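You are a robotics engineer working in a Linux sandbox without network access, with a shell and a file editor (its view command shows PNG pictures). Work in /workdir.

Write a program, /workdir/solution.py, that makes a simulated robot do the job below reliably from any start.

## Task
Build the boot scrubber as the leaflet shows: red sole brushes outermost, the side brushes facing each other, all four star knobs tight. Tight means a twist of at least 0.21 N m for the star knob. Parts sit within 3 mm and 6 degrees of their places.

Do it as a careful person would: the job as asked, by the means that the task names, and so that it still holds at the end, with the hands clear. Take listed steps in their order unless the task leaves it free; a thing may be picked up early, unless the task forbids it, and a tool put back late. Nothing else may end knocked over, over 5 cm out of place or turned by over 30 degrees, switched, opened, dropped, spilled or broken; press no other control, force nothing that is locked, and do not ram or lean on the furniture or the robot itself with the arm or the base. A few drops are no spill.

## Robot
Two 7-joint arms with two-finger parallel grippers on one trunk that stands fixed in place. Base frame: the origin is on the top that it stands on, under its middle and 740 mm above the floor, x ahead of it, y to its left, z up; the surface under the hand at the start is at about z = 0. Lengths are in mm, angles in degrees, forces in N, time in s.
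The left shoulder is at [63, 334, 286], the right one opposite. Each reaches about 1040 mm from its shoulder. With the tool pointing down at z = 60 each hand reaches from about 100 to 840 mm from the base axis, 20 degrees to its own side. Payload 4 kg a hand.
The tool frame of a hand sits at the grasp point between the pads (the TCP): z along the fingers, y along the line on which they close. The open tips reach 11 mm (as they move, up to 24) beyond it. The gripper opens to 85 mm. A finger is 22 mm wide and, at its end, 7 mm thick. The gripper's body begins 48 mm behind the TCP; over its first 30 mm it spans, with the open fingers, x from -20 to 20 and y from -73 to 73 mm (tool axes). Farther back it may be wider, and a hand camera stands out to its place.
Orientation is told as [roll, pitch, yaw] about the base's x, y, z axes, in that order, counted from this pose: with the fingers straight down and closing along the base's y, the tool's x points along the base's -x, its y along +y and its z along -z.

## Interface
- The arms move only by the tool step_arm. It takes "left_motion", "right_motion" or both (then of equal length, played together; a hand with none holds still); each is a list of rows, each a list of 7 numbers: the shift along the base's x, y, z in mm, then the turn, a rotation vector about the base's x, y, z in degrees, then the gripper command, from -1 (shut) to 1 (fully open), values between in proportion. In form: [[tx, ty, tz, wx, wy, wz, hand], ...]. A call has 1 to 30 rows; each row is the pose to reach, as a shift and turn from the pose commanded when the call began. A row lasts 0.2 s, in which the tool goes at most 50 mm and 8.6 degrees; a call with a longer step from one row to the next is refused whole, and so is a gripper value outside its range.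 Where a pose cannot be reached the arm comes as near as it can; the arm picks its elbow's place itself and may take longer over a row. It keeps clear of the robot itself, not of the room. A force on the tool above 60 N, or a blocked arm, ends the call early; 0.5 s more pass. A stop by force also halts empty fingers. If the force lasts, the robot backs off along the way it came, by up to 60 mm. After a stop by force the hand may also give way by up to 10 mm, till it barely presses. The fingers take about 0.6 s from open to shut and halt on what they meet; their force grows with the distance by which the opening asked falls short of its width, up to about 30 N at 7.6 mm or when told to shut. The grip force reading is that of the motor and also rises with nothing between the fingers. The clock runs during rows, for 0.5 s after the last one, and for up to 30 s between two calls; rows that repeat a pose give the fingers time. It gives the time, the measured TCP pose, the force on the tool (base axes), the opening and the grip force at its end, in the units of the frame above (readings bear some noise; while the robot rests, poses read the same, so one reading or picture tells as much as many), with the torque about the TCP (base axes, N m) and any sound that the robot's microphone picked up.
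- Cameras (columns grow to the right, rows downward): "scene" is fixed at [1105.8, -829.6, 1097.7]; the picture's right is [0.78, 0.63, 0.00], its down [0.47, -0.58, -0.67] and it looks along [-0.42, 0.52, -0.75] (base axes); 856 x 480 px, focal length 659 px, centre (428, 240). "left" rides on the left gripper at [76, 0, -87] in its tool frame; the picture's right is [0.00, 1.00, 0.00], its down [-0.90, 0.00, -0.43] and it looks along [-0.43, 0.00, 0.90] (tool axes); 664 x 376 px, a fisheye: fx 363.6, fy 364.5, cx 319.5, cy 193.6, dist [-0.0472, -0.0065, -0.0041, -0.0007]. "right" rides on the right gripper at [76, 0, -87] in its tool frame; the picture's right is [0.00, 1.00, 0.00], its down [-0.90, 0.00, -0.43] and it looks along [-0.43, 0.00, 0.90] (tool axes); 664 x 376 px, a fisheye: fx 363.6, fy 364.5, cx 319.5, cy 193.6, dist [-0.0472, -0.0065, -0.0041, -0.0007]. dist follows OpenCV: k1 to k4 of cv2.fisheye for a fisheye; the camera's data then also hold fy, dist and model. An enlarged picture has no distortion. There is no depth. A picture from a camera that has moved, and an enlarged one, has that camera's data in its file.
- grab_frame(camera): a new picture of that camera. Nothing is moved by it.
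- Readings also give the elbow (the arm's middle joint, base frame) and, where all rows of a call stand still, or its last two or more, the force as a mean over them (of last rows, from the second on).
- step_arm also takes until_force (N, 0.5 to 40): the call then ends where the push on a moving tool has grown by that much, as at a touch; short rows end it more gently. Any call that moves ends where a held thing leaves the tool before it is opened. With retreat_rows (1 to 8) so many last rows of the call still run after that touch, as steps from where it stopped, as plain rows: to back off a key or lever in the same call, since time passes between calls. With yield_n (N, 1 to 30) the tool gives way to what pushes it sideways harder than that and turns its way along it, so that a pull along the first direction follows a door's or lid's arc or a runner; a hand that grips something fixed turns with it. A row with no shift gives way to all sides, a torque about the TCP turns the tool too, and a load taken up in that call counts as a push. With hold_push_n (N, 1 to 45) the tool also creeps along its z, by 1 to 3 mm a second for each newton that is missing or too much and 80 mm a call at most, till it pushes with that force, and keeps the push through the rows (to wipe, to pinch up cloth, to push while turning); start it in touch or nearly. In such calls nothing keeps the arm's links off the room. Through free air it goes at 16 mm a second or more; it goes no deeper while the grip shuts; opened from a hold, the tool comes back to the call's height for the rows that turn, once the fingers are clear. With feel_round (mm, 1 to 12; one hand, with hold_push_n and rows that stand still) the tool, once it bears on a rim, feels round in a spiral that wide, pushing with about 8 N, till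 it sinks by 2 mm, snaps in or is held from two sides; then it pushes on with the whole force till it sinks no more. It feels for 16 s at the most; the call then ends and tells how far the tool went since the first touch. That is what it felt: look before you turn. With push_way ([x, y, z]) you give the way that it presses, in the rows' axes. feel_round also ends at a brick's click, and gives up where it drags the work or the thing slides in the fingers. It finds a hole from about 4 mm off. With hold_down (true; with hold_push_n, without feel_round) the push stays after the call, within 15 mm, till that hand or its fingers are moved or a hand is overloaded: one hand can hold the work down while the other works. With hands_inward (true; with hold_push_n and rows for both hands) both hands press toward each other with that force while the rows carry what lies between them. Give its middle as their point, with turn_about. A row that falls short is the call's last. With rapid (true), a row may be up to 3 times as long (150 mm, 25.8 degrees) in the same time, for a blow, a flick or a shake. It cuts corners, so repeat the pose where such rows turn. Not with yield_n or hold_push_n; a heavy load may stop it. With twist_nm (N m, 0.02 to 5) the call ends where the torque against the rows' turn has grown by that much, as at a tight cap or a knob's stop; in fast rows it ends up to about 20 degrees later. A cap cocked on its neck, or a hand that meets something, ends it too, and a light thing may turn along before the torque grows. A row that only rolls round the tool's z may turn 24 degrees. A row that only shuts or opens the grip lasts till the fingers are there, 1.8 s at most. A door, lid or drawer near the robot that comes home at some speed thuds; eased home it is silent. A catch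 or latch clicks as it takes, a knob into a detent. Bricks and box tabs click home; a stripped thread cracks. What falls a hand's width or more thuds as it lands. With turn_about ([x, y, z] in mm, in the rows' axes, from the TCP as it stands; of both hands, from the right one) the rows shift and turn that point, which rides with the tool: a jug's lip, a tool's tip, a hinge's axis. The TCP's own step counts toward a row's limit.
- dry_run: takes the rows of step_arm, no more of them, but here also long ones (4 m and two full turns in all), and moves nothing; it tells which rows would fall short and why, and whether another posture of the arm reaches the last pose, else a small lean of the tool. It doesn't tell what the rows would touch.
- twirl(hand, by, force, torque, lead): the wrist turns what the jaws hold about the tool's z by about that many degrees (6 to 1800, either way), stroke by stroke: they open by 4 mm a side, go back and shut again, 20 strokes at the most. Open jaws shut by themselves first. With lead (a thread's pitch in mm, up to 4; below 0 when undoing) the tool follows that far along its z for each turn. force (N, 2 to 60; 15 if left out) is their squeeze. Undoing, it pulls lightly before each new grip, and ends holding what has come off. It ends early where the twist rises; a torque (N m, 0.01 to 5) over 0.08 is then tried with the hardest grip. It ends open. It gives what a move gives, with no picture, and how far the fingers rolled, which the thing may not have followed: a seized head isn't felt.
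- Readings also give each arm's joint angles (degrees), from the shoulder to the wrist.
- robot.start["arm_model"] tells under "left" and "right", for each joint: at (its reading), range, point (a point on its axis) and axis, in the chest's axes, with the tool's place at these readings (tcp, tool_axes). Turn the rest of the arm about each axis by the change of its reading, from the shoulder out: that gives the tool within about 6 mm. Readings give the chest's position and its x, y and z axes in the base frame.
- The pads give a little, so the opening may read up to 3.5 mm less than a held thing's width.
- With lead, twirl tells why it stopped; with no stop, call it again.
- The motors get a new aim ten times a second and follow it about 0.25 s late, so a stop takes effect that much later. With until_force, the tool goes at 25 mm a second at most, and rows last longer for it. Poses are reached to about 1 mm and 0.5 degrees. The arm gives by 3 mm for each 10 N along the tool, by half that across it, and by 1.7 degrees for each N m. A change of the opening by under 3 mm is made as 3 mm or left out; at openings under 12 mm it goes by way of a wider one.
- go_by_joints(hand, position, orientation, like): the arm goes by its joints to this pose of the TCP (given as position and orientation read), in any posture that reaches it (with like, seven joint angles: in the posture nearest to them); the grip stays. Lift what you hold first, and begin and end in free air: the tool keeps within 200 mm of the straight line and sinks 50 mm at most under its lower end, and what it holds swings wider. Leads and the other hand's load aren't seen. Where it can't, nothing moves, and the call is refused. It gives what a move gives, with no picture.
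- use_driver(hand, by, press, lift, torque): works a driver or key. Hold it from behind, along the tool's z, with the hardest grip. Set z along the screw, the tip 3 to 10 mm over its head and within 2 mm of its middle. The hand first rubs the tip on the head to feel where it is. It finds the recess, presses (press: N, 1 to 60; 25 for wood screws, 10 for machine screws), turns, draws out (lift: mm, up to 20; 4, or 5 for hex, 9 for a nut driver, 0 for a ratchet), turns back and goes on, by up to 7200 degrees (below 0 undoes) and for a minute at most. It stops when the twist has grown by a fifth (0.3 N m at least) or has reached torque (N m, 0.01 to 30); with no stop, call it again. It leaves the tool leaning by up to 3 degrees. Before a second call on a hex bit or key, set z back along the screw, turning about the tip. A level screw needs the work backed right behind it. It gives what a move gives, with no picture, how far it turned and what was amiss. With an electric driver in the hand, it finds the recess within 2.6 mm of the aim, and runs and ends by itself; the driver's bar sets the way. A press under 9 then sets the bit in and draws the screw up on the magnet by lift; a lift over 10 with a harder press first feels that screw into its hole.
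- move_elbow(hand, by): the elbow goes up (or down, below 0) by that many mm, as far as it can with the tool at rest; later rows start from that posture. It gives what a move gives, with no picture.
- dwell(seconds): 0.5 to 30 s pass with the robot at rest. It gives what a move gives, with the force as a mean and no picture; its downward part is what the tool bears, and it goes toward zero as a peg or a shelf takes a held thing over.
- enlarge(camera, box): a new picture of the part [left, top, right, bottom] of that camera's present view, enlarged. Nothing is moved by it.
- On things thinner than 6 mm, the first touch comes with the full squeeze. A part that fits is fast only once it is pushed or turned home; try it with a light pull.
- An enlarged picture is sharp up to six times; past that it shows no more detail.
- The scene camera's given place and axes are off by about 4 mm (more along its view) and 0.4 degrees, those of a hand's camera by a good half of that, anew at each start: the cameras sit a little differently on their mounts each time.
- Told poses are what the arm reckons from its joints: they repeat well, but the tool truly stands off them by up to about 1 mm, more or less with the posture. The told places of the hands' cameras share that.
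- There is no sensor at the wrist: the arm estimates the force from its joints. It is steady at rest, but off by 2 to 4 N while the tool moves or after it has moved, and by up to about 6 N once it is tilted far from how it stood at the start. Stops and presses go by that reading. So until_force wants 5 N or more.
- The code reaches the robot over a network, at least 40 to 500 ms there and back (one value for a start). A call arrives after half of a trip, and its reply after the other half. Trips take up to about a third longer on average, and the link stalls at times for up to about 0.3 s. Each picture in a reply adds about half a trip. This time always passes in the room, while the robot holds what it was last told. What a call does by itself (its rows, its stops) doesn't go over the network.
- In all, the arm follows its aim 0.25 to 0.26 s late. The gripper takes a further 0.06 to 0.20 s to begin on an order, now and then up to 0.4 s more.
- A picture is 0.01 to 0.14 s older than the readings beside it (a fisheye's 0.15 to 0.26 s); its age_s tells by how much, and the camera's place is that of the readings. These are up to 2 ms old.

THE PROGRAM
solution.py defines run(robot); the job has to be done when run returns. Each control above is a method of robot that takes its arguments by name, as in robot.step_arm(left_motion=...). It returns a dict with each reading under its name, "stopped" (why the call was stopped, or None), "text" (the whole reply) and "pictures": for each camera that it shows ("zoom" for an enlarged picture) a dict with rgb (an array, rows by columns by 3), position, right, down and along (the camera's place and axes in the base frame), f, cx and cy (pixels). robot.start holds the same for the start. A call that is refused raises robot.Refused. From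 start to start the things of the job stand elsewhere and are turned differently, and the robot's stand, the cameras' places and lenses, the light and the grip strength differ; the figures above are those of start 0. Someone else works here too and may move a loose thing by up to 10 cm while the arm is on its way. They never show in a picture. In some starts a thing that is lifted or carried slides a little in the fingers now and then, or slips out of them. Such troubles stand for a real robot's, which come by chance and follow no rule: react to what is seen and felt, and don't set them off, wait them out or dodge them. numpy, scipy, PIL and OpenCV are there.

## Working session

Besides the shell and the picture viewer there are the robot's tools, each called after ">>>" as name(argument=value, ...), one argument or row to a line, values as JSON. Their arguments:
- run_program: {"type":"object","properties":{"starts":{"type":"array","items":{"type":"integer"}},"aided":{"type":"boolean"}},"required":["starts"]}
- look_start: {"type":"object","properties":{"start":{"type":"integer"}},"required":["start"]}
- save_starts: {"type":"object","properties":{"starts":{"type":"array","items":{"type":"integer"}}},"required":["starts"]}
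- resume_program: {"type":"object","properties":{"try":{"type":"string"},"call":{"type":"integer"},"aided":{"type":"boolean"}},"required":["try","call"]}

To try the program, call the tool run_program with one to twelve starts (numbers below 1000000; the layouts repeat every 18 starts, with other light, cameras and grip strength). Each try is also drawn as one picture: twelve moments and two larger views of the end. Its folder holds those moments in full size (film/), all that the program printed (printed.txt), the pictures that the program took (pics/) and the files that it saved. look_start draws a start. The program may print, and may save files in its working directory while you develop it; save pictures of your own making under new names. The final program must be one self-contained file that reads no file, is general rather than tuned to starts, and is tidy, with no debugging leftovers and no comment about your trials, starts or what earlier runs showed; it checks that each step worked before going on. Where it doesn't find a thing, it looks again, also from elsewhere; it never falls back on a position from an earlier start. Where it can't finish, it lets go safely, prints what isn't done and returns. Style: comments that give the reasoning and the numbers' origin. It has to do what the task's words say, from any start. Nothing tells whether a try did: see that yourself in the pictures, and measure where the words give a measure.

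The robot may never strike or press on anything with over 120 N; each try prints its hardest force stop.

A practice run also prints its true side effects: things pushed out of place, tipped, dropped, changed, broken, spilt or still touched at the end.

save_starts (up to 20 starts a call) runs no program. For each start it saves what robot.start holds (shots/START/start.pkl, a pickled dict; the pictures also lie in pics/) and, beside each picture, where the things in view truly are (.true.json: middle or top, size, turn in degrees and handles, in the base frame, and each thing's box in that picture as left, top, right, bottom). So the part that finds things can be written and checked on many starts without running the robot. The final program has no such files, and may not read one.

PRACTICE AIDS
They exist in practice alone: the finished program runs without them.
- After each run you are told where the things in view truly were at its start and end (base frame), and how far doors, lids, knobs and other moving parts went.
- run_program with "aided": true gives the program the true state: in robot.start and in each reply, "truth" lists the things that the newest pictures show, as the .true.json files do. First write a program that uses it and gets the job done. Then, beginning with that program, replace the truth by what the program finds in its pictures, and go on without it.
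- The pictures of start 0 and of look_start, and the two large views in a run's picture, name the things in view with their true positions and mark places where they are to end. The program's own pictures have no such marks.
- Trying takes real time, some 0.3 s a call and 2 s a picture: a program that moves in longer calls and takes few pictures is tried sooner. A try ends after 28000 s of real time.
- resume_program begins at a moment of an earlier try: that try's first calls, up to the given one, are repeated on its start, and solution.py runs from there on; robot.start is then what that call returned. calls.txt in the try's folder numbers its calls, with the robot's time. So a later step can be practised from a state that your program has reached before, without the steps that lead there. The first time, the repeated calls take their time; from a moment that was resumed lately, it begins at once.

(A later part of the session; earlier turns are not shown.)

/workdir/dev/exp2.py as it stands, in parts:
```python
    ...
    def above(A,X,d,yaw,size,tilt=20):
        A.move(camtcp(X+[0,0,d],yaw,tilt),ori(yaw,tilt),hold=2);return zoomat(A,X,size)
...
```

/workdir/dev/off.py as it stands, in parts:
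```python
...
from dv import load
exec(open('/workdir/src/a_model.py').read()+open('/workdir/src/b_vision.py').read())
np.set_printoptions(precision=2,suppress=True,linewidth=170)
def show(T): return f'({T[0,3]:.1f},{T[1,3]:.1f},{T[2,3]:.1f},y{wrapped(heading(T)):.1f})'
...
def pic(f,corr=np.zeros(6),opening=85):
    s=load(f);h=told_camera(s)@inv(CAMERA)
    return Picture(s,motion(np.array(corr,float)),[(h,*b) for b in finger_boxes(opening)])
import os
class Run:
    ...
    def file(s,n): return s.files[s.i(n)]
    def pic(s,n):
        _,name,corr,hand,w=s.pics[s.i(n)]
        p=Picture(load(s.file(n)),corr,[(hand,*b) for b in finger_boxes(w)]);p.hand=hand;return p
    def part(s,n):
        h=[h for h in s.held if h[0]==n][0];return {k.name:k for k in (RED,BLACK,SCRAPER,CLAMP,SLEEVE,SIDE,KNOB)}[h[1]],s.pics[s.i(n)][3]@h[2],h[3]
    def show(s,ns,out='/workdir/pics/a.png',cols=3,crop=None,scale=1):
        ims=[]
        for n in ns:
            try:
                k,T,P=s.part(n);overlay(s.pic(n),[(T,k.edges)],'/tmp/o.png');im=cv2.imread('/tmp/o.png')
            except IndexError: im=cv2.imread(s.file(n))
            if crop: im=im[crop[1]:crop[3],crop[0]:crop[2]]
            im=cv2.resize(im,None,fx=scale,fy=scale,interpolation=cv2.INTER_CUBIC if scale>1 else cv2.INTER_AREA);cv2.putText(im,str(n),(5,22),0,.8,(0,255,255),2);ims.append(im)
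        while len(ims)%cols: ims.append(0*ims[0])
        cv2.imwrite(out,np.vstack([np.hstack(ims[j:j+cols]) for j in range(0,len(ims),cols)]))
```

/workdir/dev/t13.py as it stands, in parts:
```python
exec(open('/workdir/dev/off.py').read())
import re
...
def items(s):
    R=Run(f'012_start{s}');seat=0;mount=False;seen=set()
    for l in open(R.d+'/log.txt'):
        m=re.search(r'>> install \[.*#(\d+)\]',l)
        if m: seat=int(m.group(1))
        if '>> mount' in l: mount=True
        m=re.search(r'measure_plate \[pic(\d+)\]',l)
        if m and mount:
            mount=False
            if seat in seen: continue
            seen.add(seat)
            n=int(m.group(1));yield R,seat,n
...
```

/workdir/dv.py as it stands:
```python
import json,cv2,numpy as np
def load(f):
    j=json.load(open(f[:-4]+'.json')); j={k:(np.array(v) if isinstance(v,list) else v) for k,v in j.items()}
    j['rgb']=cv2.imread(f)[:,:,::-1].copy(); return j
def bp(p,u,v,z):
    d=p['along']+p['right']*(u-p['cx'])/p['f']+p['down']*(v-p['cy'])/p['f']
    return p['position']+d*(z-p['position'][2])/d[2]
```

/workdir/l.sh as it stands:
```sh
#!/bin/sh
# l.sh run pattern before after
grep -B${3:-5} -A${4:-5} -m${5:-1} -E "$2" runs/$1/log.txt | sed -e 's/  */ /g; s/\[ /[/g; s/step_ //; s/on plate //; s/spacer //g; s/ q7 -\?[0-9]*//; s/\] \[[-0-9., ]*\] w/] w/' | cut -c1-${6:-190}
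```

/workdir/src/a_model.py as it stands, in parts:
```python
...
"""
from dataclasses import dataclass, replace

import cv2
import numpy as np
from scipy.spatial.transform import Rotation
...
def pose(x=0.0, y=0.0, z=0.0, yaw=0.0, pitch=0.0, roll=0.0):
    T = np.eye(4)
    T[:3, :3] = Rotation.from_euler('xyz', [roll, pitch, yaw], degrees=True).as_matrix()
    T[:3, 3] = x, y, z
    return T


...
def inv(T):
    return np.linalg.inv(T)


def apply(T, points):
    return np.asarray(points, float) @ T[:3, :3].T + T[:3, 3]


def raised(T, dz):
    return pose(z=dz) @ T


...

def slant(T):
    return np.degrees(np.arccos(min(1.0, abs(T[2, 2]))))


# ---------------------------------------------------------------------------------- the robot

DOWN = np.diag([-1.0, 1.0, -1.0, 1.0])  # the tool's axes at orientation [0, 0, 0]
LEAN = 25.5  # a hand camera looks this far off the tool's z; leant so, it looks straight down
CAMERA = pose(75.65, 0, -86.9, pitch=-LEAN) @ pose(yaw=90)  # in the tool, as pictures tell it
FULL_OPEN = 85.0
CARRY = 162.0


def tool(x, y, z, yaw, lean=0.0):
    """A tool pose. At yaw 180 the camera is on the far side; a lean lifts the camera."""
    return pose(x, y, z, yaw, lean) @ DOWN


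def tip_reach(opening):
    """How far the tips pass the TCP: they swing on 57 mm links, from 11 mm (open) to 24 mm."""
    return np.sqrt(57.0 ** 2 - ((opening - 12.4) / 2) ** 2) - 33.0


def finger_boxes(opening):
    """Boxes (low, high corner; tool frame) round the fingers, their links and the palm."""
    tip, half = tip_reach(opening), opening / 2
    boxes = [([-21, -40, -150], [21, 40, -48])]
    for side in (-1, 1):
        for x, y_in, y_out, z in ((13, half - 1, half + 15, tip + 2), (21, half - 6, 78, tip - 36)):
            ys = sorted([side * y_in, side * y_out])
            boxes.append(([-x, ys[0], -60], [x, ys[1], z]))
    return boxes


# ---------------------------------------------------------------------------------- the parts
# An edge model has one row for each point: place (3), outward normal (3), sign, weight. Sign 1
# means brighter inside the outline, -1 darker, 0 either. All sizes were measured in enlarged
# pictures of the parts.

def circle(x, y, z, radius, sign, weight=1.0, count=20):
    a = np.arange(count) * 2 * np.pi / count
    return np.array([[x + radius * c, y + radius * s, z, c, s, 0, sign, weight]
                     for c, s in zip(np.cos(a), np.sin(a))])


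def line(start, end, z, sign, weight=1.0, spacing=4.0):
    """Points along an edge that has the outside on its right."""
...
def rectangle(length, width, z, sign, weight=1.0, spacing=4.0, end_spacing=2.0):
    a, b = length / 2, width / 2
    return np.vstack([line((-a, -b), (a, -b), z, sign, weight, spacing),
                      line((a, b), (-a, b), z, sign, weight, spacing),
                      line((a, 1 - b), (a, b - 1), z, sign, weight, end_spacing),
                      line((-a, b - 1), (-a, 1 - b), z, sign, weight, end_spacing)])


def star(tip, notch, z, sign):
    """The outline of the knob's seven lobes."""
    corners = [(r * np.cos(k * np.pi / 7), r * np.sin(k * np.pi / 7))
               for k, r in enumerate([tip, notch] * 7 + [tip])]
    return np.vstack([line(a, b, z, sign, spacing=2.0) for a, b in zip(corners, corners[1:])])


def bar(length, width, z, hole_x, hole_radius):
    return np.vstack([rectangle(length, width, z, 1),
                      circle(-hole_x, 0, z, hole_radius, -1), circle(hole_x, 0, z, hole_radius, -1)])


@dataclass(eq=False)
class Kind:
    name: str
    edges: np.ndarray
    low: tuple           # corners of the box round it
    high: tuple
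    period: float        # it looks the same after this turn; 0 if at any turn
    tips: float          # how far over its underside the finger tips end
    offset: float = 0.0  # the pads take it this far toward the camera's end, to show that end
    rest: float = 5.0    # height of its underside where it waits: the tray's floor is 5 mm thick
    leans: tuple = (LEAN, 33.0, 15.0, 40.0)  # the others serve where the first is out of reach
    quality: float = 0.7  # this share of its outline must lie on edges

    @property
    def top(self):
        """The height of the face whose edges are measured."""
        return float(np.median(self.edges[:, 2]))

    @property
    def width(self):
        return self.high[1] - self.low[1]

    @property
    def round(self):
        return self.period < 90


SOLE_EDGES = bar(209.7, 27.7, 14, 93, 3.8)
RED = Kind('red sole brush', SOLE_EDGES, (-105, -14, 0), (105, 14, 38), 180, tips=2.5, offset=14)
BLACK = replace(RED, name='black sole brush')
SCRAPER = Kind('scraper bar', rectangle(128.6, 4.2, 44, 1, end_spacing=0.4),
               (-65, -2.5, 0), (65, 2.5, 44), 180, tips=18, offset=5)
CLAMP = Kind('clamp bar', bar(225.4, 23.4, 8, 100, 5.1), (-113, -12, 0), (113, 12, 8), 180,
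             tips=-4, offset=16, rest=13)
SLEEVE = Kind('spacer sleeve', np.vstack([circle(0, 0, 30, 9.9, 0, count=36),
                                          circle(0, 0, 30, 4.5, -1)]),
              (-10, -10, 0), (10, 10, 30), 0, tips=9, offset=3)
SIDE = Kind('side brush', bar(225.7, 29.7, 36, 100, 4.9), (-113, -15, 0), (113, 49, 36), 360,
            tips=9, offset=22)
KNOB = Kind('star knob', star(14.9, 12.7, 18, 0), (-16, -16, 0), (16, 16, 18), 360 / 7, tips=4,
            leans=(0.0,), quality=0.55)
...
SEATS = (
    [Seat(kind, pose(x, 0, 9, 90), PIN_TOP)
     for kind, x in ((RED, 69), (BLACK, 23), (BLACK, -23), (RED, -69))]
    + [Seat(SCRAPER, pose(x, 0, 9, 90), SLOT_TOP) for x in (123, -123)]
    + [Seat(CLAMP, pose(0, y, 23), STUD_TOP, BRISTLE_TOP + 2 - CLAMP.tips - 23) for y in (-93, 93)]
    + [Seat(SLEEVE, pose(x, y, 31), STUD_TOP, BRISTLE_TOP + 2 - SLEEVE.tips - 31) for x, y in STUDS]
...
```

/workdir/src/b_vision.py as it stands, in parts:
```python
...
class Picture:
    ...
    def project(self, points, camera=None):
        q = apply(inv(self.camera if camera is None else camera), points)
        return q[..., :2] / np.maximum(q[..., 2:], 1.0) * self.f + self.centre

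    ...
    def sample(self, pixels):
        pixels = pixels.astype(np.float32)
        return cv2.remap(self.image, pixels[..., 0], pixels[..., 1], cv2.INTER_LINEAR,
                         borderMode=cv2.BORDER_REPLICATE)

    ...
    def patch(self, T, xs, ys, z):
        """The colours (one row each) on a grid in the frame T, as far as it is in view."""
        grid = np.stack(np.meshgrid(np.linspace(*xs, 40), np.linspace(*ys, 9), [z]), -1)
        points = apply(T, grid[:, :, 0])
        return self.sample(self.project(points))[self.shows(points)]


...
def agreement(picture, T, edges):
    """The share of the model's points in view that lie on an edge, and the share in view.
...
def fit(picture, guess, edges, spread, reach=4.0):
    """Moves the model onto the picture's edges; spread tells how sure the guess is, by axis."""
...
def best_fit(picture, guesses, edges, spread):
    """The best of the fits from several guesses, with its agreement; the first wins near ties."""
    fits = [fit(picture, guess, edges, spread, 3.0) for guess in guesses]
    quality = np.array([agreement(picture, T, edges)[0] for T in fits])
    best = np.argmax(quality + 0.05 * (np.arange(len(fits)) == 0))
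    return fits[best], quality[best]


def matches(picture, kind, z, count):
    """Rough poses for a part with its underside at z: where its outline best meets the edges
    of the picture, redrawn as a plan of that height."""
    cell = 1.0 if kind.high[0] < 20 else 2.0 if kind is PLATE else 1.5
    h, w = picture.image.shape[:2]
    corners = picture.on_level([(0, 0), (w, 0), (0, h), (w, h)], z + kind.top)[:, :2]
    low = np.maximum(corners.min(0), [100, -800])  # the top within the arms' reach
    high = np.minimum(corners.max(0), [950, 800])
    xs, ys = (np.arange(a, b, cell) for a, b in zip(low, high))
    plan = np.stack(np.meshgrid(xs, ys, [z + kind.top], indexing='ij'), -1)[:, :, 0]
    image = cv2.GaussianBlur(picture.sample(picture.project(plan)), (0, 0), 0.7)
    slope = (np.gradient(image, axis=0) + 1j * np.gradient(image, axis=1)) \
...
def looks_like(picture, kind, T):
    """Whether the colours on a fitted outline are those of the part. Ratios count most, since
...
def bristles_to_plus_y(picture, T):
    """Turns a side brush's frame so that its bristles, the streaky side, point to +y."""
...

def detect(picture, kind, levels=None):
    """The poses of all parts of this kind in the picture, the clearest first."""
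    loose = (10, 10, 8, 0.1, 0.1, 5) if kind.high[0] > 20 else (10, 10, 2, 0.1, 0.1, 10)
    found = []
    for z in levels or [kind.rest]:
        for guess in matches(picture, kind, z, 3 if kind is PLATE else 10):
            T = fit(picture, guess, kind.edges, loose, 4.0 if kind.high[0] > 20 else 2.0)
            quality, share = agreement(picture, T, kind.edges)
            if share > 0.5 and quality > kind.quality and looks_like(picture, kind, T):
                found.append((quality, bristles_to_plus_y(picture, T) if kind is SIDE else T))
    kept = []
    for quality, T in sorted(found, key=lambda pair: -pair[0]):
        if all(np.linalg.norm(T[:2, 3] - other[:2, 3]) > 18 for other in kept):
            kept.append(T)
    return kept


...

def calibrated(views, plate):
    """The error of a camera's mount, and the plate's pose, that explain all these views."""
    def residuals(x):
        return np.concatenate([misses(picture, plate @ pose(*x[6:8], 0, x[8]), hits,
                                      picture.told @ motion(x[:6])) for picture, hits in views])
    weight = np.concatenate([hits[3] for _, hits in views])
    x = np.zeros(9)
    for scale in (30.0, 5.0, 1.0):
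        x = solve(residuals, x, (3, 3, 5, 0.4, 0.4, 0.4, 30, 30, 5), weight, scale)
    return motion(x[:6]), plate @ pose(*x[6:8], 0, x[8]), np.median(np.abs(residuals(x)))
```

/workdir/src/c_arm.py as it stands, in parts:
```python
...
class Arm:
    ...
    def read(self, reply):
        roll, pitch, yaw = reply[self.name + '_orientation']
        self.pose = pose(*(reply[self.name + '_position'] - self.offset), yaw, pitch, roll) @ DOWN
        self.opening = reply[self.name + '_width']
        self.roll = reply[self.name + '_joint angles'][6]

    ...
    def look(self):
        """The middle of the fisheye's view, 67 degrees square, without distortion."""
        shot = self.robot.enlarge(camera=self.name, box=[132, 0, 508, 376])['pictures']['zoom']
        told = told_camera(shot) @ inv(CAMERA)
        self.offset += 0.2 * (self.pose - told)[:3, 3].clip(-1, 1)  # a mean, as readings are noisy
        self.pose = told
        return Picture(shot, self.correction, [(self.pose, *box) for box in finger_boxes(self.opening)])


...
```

```bash
cd /workdir && grep -h "DROP\|FINGER\|FAIL\|False" runs/013_start5/log.txt runs/013_start2/log.txt | cut -c1-140; python3 - <<'E'
exec(open('/workdir/dev/off.py').read())
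import re
ims=[]
for s in range(6):
    R=Run(f'013_start{s}')
    d=[(l.split()[-2],int(l.split()[-1][3:]),l) for l in open(R.d+'/log.txt') if l.startswith('DROP ')]
    for h,n,l in d:
        if 'knob' in l or (s==2 and ('scraper' in l or 'side' in l)):
            im=cv2.imread(R.file(n))[130:530,130:530];im=cv2.resize(im,(200,200),interpolation=cv2.INTER_AREA);cv2.putText(im,f'{s} {h}',(3,15),0,.5,(0,255,255),1);ims.append(im)
while len(ims)%7: ims.append(0*ims[0])
cv2.imwrite('pics/a.png',np.vstack([np.hstack(ims[j:j+7]) for j in range(0,len(ims),7)]))
R=Run('013_start0');R.show([p[0] for p in R.pics[-5:]][:4],'pics/b.png',2,crop=(100,60,560,440),scale=1.3)
E
```

```text
DROP spacer sleeve 120 pic44
DROP scraper bar 30 pic55
DROP black sole brush 120 pic67
DROP star knob 120 pic84
DROP clamp bar 120 pic96
DROP side brush 50 pic108
DROP spacer sleeve 30 pic120
DROP star knob 50 pic133
FINGER 45 pic139 <520.0 -20.2 299.7 r0.0 p-0.1 y-90.0> 45.2
FINGER 22 pic141 <520.1 -20.2 299.7 r0.0 p-0.1 y-90.0> 22.0
FINGER 0 pic143 <520.0 -20.2 299.7 r0.0 p-0.1 y-90.0> 0.0
FINGER 85 pic145 <520.0 -20.2 299.6 r0.0 p-0.1 y-90.0> 84.8
FINGER 45 pic147 <520.5 -20.5 300.5 r0.1 p0.3 y180.0> 44.8
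DROP spacer sleeve 80 pic43
DROP scraper bar 80 pic55
DROP black sole brush 80 pic67
DROP star knob 50 pic84
DROPFAIL the left hand ended 8 mm short (stopped in row 3 (left hand): the held thing left the tool; the commanded pose is now the measured 
DROPFAIL the left hand ended 1 mm short (stopped in row 3 (left hand): the held thing left the tool; the commanded pose is now the measured 
DROP spacer sleeve 50 pic117
DROP star knob 80 pic130
FINGER 45 pic136 <520.3 -20.0 299.6 r0.1 p-0.1 y-89.9> 45.1
FINGER 22 pic138 <520.3 -20.0 299.7 r0.1 p-0.1 y-89.9> 22.5
FINGER 0 pic140 <520.3 -20.0 299.6 r0.1 p-0.1 y-89.9> 0.0
FINGER 85 pic142 <519.9 -20.5 300.3 r-0.1 p0.3 y-89.9> 85.3
FINGER 45 pic144 <519.5 -20.1 300.3 r0.1 p0.2 y179.9> 45.1
```

View /workdir/pics/a.png

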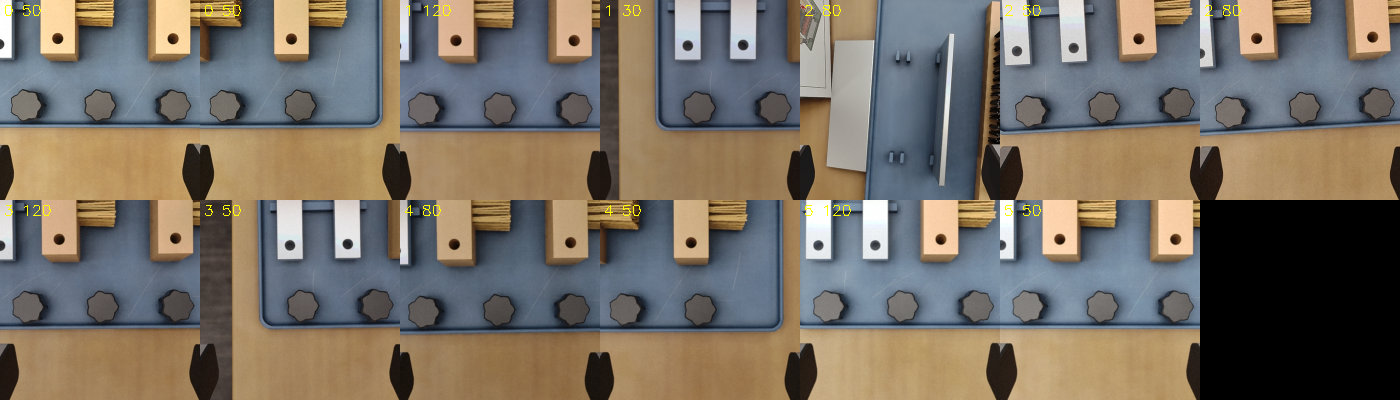

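View /workdir/pics/b.png

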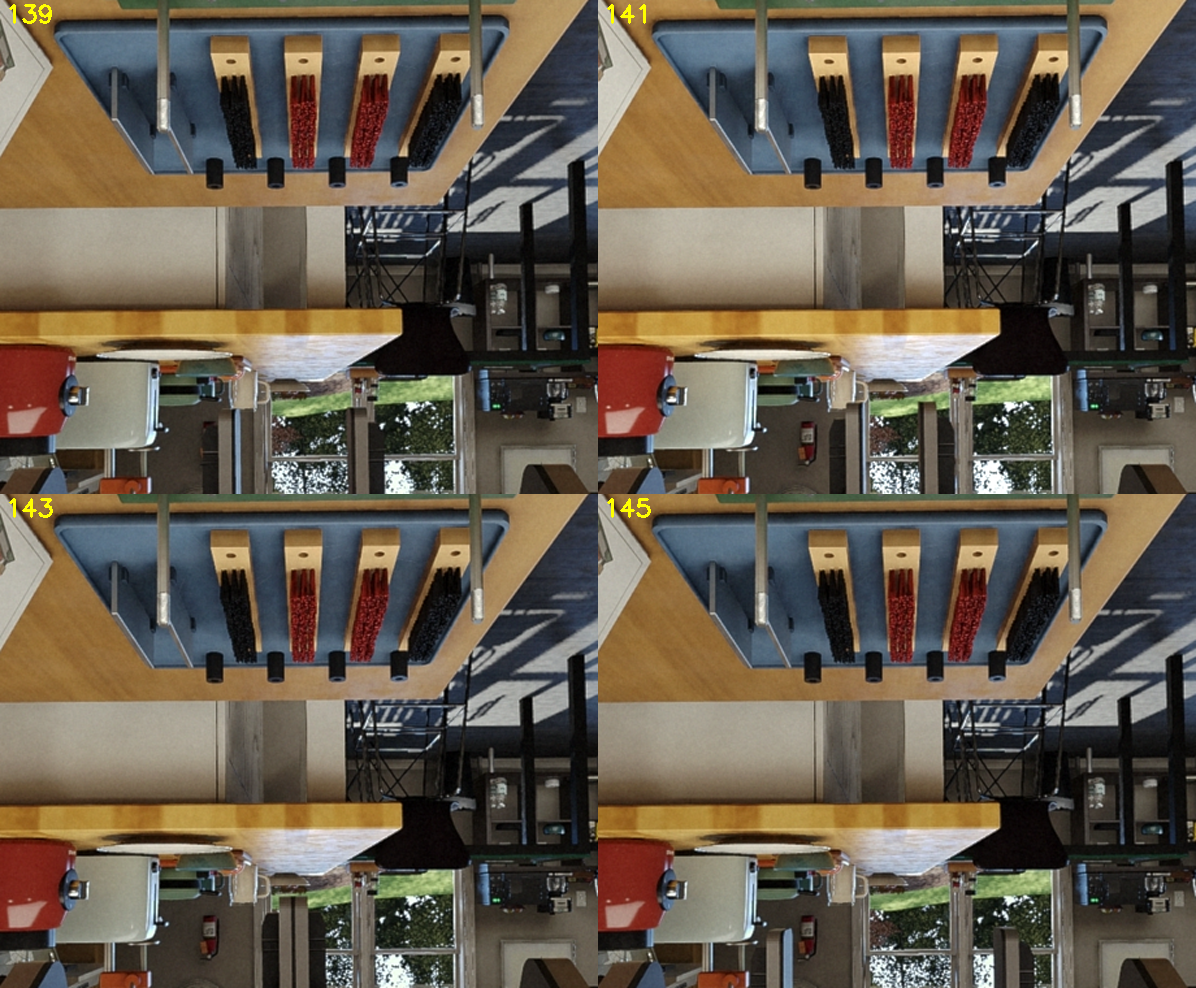

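```bash
cd /workdir && grep -h "FINGER" runs/013_start0/log.txt | cut -c1-100; python3 - <<'E'
exec(open('/workdir/dev/off.py').read())
R=Run('013_start0');ns=[p[0] for p in R.pics[-5:]]
ims=[]
for n,T in ((ns[1],tool(520,-20,300,270)),(ns[3],tool(520,-20,300,270)),(ns[4],tool(520.2,-20,300,180))):
    p=R.pic(n)
    a=np.arange(-70,70,1/3);z=np.arange(-90,35,1/3)
    G=np.stack(np.meshgrid(a,z),-1)
    P=np.stack([0*G[...,0]-(0 if n==ns[4] else 11),G[...,0],G[...,1]],-1) if n!=ns[4] else np.stack([G[...,0],0*G[...,0]+22,G[...,1]],-1)
    im=np.ascontiguousarray(((p.sample(p.project(apply(T,P)))/255)**.6*255).astype(np.uint8)[:,:,::-1])
    for v in range(-60,70,20): cv2.line(im,((v+70)*3,360),((v+70)*3,375),(0,255,255),1);cv2.putText(im,str(v),((v+70)*3-8,355),0,.35,(0,255,255))
    for v in range(-80,35,10): cv2.line(im,(0,(v+90)*3),(12,(v+90)*3),(0,255,255),1);cv2.putText(im,str(v),(14,(v+90)*3+3),0,.35,(0,255,255))
    ims.append(im)
cv2.imwrite('pics/a.png',np.hstack(ims))
R=Run('013_start2');im=cv2.imread(R.d+'/film.png');cv2.imwrite('pics/b.png',cv2.resize(im[620:980,150:600],None,fx=2,fy=2))
E
./l.sh 013_start2 'left the tool' 1 0 3 150
```

```text
FINGER 45 pic139 <519.9 -20.9 300.0 r-0.2 p0.0 y-90.0> 45.3
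FINGER 22 pic141 <520.2 -19.8 300.2 r-0.2 p0.0 y-90.0> 22.3
FINGER 0 pic143 <520.3 -19.8 300.2 r-0.2 p0.0 y-90.0> 0.0
FINGER 85 pic145 <520.6 -19.9 300.2 r0.2 p0.2 y-90.0> 85.1
FINGER 45 pic147 <520.2 -20.1 299.5 r0.1 p-0.0 y-179.8> 45.3
 take [left clamp bar <657.4 284.0 13.3 r-0.0 p-0.0 y93.1> <657.7 278.2 35.5 r0.0 p25.5 y93.1>] -> True pic90 T <657.6 284.0 13.0 r0.0 p0.0 y93.1> 
 92 l t 174.2 <657.3 278.9 147.1 r0.0 p25.3 y93.3> err [-0.4 0.7 -8.1] F [1.0, 0.2, -2.0] w 0.0 ['stopped in row 3 (left hand): the held thing left th
DROPFAIL the left hand ended 8 mm short (stopped in row 3 (left hand): the held thing left the tool; the commanded pose is now the measured one)
--
 take [left side brush <598.6 280.6 4.9 r0.0 p-0.0 y93.2> <582.4 265.4 34.7 r-0.0 p25.5 y93.2>] -> True pic100 T <598.5 280.5 5.0 r-0.0 p0.0 y93.2> 
 102 l t 189.3 <582.6 265.3 154.0 r0.3 p25.3 y93.5> err [0.4 -0. -0.7] F [1.4, -1.4, -0.9] w 13.7 ['stopped in row 3 (left hand): the held thing left 
```

View /workdir/pics/a.png

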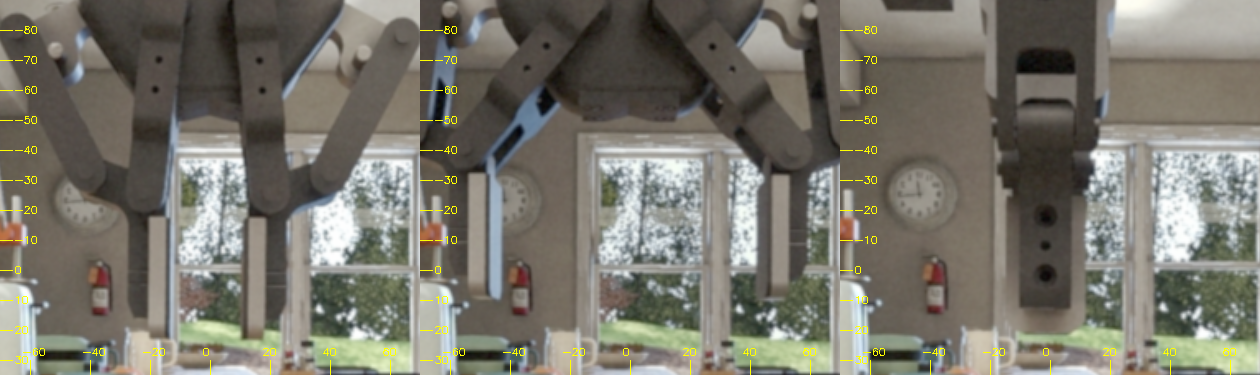

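```bash
cd /workdir && cp -r src dev/src_v2 && python3 - <<'E'
def sub(f,a,b):
    s=open(f).read(); assert s.count(a)==1,(f,a,s.count(a)); open(f,'w').write(s.replace(a,b))
def between(f,a,b,new):
    s=open(f).read(); i=s.index(a); j=s.index(b,i); open(f,'w').write(s[:i]+new+s[j:])
A='src/a_model.py'
sub(A,"from dataclasses import dataclass, replace\n","from dataclasses import dataclass, replace\nfrom functools import lru_cache\nfrom itertools import cycle, islice\n")
sub(A,"def slant(T):\n    return np.degrees(np.arccos(min(1.0, abs(T[2, 2]))))\n","""def slant(T):
    return np.degrees(np.arccos(min(1.0, abs(T[2, 2]))))


def apart(A, B):
    \"\"\"The distance between two poses, seen from above.\"\"\"
    return np.linalg.norm((A - B)[:2, 3])


def box(x, y, z):
    \"\"\"Its low and its high corner, from a range for each axis; a single number means +-.\"\"\"
    return np.array([(-r, r) if np.isscalar(r) else sorted(r) for r in (x, y, z)], float).T


def placed(T, boxes, margin=0.0):
    return [(T, low - margin, high + margin) for low, high in boxes]


def points_in(boxes):
    \"\"\"Points at most 7 mm apart, so that no stud (8 mm) passes between them.\"\"\"
    grids = [np.meshgrid(*[np.linspace(a, b, 2 + int((b - a) / 7)) for a, b in corners.T]) for corners in boxes]
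    return np.vstack([np.stack(grid, -1).reshape(-1, 3) for grid in grids])


def room(points, obstacles):
    \"\"\"The least gap between points and placed boxes. All is approached from above, so the
    space under a box counts as filled.\"\"\"
    gaps = [np.inf]
    for T, low, high in obstacles:
        local = apply(inv(T), points)
        gaps.append(np.maximum((local - high).max(1), (low - local)[:, :2].max(1)).min())
    return min(gaps)
""")
between(A,"def finger_boxes(","# ---------------------------------------------------------------------------------- the parts",'''def finger_boxes(opening):
    """The palm and, on each side, the pad, its backing and the links, as the other hand's
    camera shows them."""
    tip, half = tip_reach(opening), opening / 2
    steps = ((11, 0, 7, 0), (8, 0, 14, 7), (18, -2, 14, 40), (13, 0, 33, 48))
    return [box(20, 40, (-80, -48)), box(20, 73, (-80, -68))] + [
        box(x, (side * (half + inner), side * (half + outer)), (-70, tip - back))
        for side in (-1, 1) for x, inner, outer, back in steps]


@lru_cache
def hand_points(opening):
    """The fingers, and behind them the gripper's body with the camera."""
    return points_in(finger_boxes(opening) + [box((-45, 100), 73, (-80, -78))])


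''')
between(A,"@dataclass(eq=False)\nclass Kind:","@dataclass(eq=False)\nclass Seat:",'''@dataclass(eq=False)
class Kind:
    name: str
    edges: np.ndarray
    boxes: list          # its body, then its bristles
    period: float        # it looks the same after this turn; 0 if at any turn
    tips: float          # how far over its underside the finger tips end
    offset: float = 0.0  # the pads take it this far toward the camera's end, to show that end
    rest: float = FLOOR  # height of its underside where it waits
    leans: tuple = (LEAN, 33.0, 15.0, 40.0)  # the others serve where the first is out of reach
    quality: float = 0.7  # this share of its outline must lie on edges

    def __post_init__(self):
        self.low, self.high = np.min(self.boxes, (0, 1)), np.max(self.boxes, (0, 1))
        self.width = self.high[1] - self.low[1]
        self.top = float(np.median(self.edges[:, 2]))  # height of the face whose edges are measured
        self.round = self.period < 90


RED = Kind('red sole brush', bar(209.7, 27.7, 14, 93, 3.8),
           [box(105, 14, (0, 14)), box(78, 11, (14, 38))], 180, tips=2.5, offset=14)
BLACK = replace(RED, name='black sole brush')
SCRAPER = Kind('scraper bar', rectangle(128.6, 4.2, 44, 1, end_spacing=0.4),
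               [box(65, 2.5, (0, 44))], 180, tips=18, offset=5)
CLAMP = Kind('clamp bar', bar(225.4, 23.4, 8, 100, 5.1), [box(113, 12, (0, 8))], 180,
             tips=-4, offset=16, rest=13)
SLEEVE = Kind('spacer sleeve', np.vstack([circle(0, 0, 30, 9.9, 0, count=36), circle(0, 0, 30, 4.5, -1)]),
              [box(10, 10, (0, 30))], 0, tips=9, offset=3)
SIDE = Kind('side brush', bar(225.7, 29.7, 36, 100, 4.9),
            [box(113, 15, (0, 36)), box(85, (15, 49), (3, 33))], 360, tips=9, offset=22)
KNOB = Kind('star knob', star(14.9, 12.7, 18, 0), [box(16, 16, (0, 18))], 360 / 7, tips=4,
            leans=(0.0,), quality=0.55)

# The plate's frame lies on the table, with x along the rows of pins.
PLATE_TOP, PIN_TOP, SLOT_TOP, STUD_TOP, BRISTLE_TOP = 9.0, 19.0, 30.0, 105.0, 47.0
STUDS = [(x, y) for y in (93, -93) for x in (100, -100)]
PINS = [(x, y) for x in (69, 23, -23, -69) for y in (-93, 93)]
PIN_EDGES = np.vstack([circle(x, y, PIN_TOP, 2.2, 1, count=12) for x, y in PINS])
STUD_EDGES = np.vstack([circle(x, y, STUD_TOP, 3.05, 1) for x, y in STUDS])
PLATE = Kind('plate', rectangle(270, 240, 7.7, -1, spacing=10, end_spacing=10),
             [box(135, 120, (0, PLATE_TOP))]
             + [box((x - 4, x + 4), (y - 4, y + 4), (0, STUD_TOP)) for x, y in STUDS]
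             + [box((x - 3, x + 3), (y - 3, y + 3), (0, PIN_TOP)) for x, y in PINS]
             + [box((116 * i, 130 * i), (54 * j, 70 * j), (0, SLOT_TOP)) for i in (-1, 1) for j in (-1, 1)],
             180, tips=0)


''')
sub(A,"# An edge model has one row","# An edge model has one row") 
sub(A,"def circle(x, y, z, radius","FLOOR = 5.0  # of the trays\n\n\ndef circle(x, y, z, radius")
sub(A,"def bar(length","""def moved(T, edges):
    return np.c_[apply(T, edges[:, :3]), edges[:, 3:6] @ T[:3, :3].T, edges[:, 6:]]


def bar(length""")
s=open(A).read()
s+='''

# Once the side brushes hide the plate's rim, their tops show where it is.
CROWN = replace(PLATE, edges=np.vstack([moved(seat.pose, SIDE.edges) for seat in SEATS if seat.kind is SIDE]))
'''
open(A,'w').write(s)
B='src/b_vision.py'
sub(B,"cell = 1.0 if kind.high[0] < 20 else 2.0 if kind is PLATE else 1.5","cell = 1.0 if kind.round else 2.0 if kind is PLATE else 1.5")
between(B,"def detect(","def calibrated(",'''def detect(picture, kind, level):
    """The poses of the parts of this kind that lie at about that height, the clearest first."""
    # A long part tells its height by its size, and one with holes also its tilt.
    spread = (10, 10, 2, 0.1, 0.1, 10) if kind.round else (10, 10, 8, 0.1, 0.1 if kind is SCRAPER else 3, 5)
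    found = []
    for guess in matches(picture, kind, level, 10):
        T = fit(picture, guess, kind.edges, spread, 2.0 if kind.round else 4.0)
        quality, share = agreement(picture, T, kind.edges)
        if share > 0.5 and quality > kind.quality and looks_like(picture, kind, T):
            found.append((quality, bristles_to_plus_y(picture, T) if kind is SIDE else T))
    return distinct([T for _, T in sorted(found, key=lambda pair: -pair[0])])


def distinct(poses):
    """Of poses that must mean the same part, the first."""
    return [T for k, T in enumerate(poses) if all(apart(T, other) > 18 for other in poses[:k])]


''')
sub('src/c_arm.py',"[(self.pose, *box) for box in finger_boxes(self.opening)]","placed(self.pose, finger_boxes(self.opening), 1.5)")
sub('dev/off.py',"[(hand,*b) for b in finger_boxes(w)]","placed(hand,finger_boxes(w),1.5)")
sub('dev/off.py',"[(h,*b) for b in finger_boxes(opening)]","placed(h,finger_boxes(opening),1.5)")
E
python3 - <<'E'
exec(open('/workdir/dev/off.py').read())
R=Run('012_start7');p=R.pic(488)
for g in matches(p,KNOB,97,3):
    T=fit(p,g,KNOB.edges,(10,10,2,.1,.1,10),2.0);print(show(g),show(T),agreement(p,T,KNOB.edges),looks_like(p,KNOB,T))
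    c=p.patch(T,(-9,9),(-9,9),18);print(np.median(c,0),c.std(0))
R=Run('013_start2');print([(q[0],q[1][0]) for q in R.pics[-14:]])
for n in [q[0] for q in R.pics if q[0]>102 and q[1]=='left'][:3]:
    print(n,[(show(T),round(slant(T),1)) for T in detect(R.pic(n),SIDE,5)],[(show(T),round(slant(T),1)) for T in detect(R.pic(n),CLAMP,13)])
E
```

```text
(510.1,-98.1,97.0,y17.9) (510.2,-94.3,104.0,y19.1) (np.float64(0.5712061666306996), 1.0) False
[50.18 43.18 39.47] [6.23 5.23 5.07]
(495.1,-33.1,97.0,y44.8) (495.4,-33.3,99.4,y44.1) (np.float64(0.4755319484642574), 1.0) False
[82.47 63.12 46.99] [29.05 24.59 19.44]
(533.1,-36.1,97.0,y17.9) (533.1,-35.8,98.6,y21.6) (np.float64(0.4689081261555354), 1.0) False
[83.36 67.62 50.89] [32.2  27.56 21.99]
[(90, 'l'), (96, 'l'), (100, 'l'), (107, 'r'), (111, 'r'), (117, 'r'), (120, 'l'), (124, 'l'), (130, 'l'), (136, 'l'), (138, 'l'), (140, 'l'), (142, 'l'), (144, 'l')]
120 [] []
124 [] []
130 [] [('(657.4,284.5,14.7,y93.4)', np.float64(0.2))]
```

```bash
cd /workdir && python3 - <<'E'
exec(open('/workdir/dev/off.py').read())
def crop(p,T,r=70,k=2.3,edges=None):
    c=p.project(apply(T,[0,0,14])).astype(int);x0,y0=max(0,c[0]-r),max(0,c[1]-r)
    im=((p.image[y0:y0+2*r,x0:x0+2*r]/255).clip(0,1)**.55*255).astype(np.uint8)[:,:,::-1]
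    k=330/(2*r);im=cv2.resize(im,(330,330),interpolation=cv2.INTER_CUBIC)
    for uv in p.project(apply(T,KNOB.edges[:,:3])): cv2.circle(im,(int((uv[0]-x0+.5)*k),int((uv[1]-y0+.5)*k)),1,(0,255,0),-1)
    return im
R=Run('012_start7');p=R.pic(488)
ims=[crop(p,pose(510.2,-94.3,104,19.1))]
k,T,P=R.part(481);ims.append(crop(R.pic(481),T,110))
R=Run('013_start2');p=R.pic(130)
T=detect(p,KNOB,5);print([show(t) for t in T],[agreement(p,t,KNOB.edges) for t in T]);T.sort(key=lambda t:np.linalg.norm(p.project(t[:3,3])-330));ims.append(crop(p,T[0],45))
R=Run('012_start6');p=R.pic(717);P=pose(465.7,-5,0,-4.8)@SEATS[17].pose
T,q=best_fit(p,[raised(T@pose(yaw=a),z) for z in (0,4) for T in [P] for a in range(0,51,10)],KNOB.edges,(.3,.3,5,.01,.01,3));print(show(T),q);ims.append(crop(p,T,75))
cv2.imwrite('pics/a.png',np.hstack(ims))
E
```

```text
['(623.4,440.3,2.8,y29.4)', '(552.4,436.3,2.8,y29.3)', '(692.1,443.9,6.2,y28.7)', '(482.7,432.4,6.4,y28.9)'] [(np.float64(1.0), 1.0), (np.float64(1.0), 1.0), (np.float64(0.8333333333333334), 1.0), (np.float64(0.7857142857142857), 1.0)]
(358.7,-89.1,97.2,y44.7) 0.7619047619047619
```

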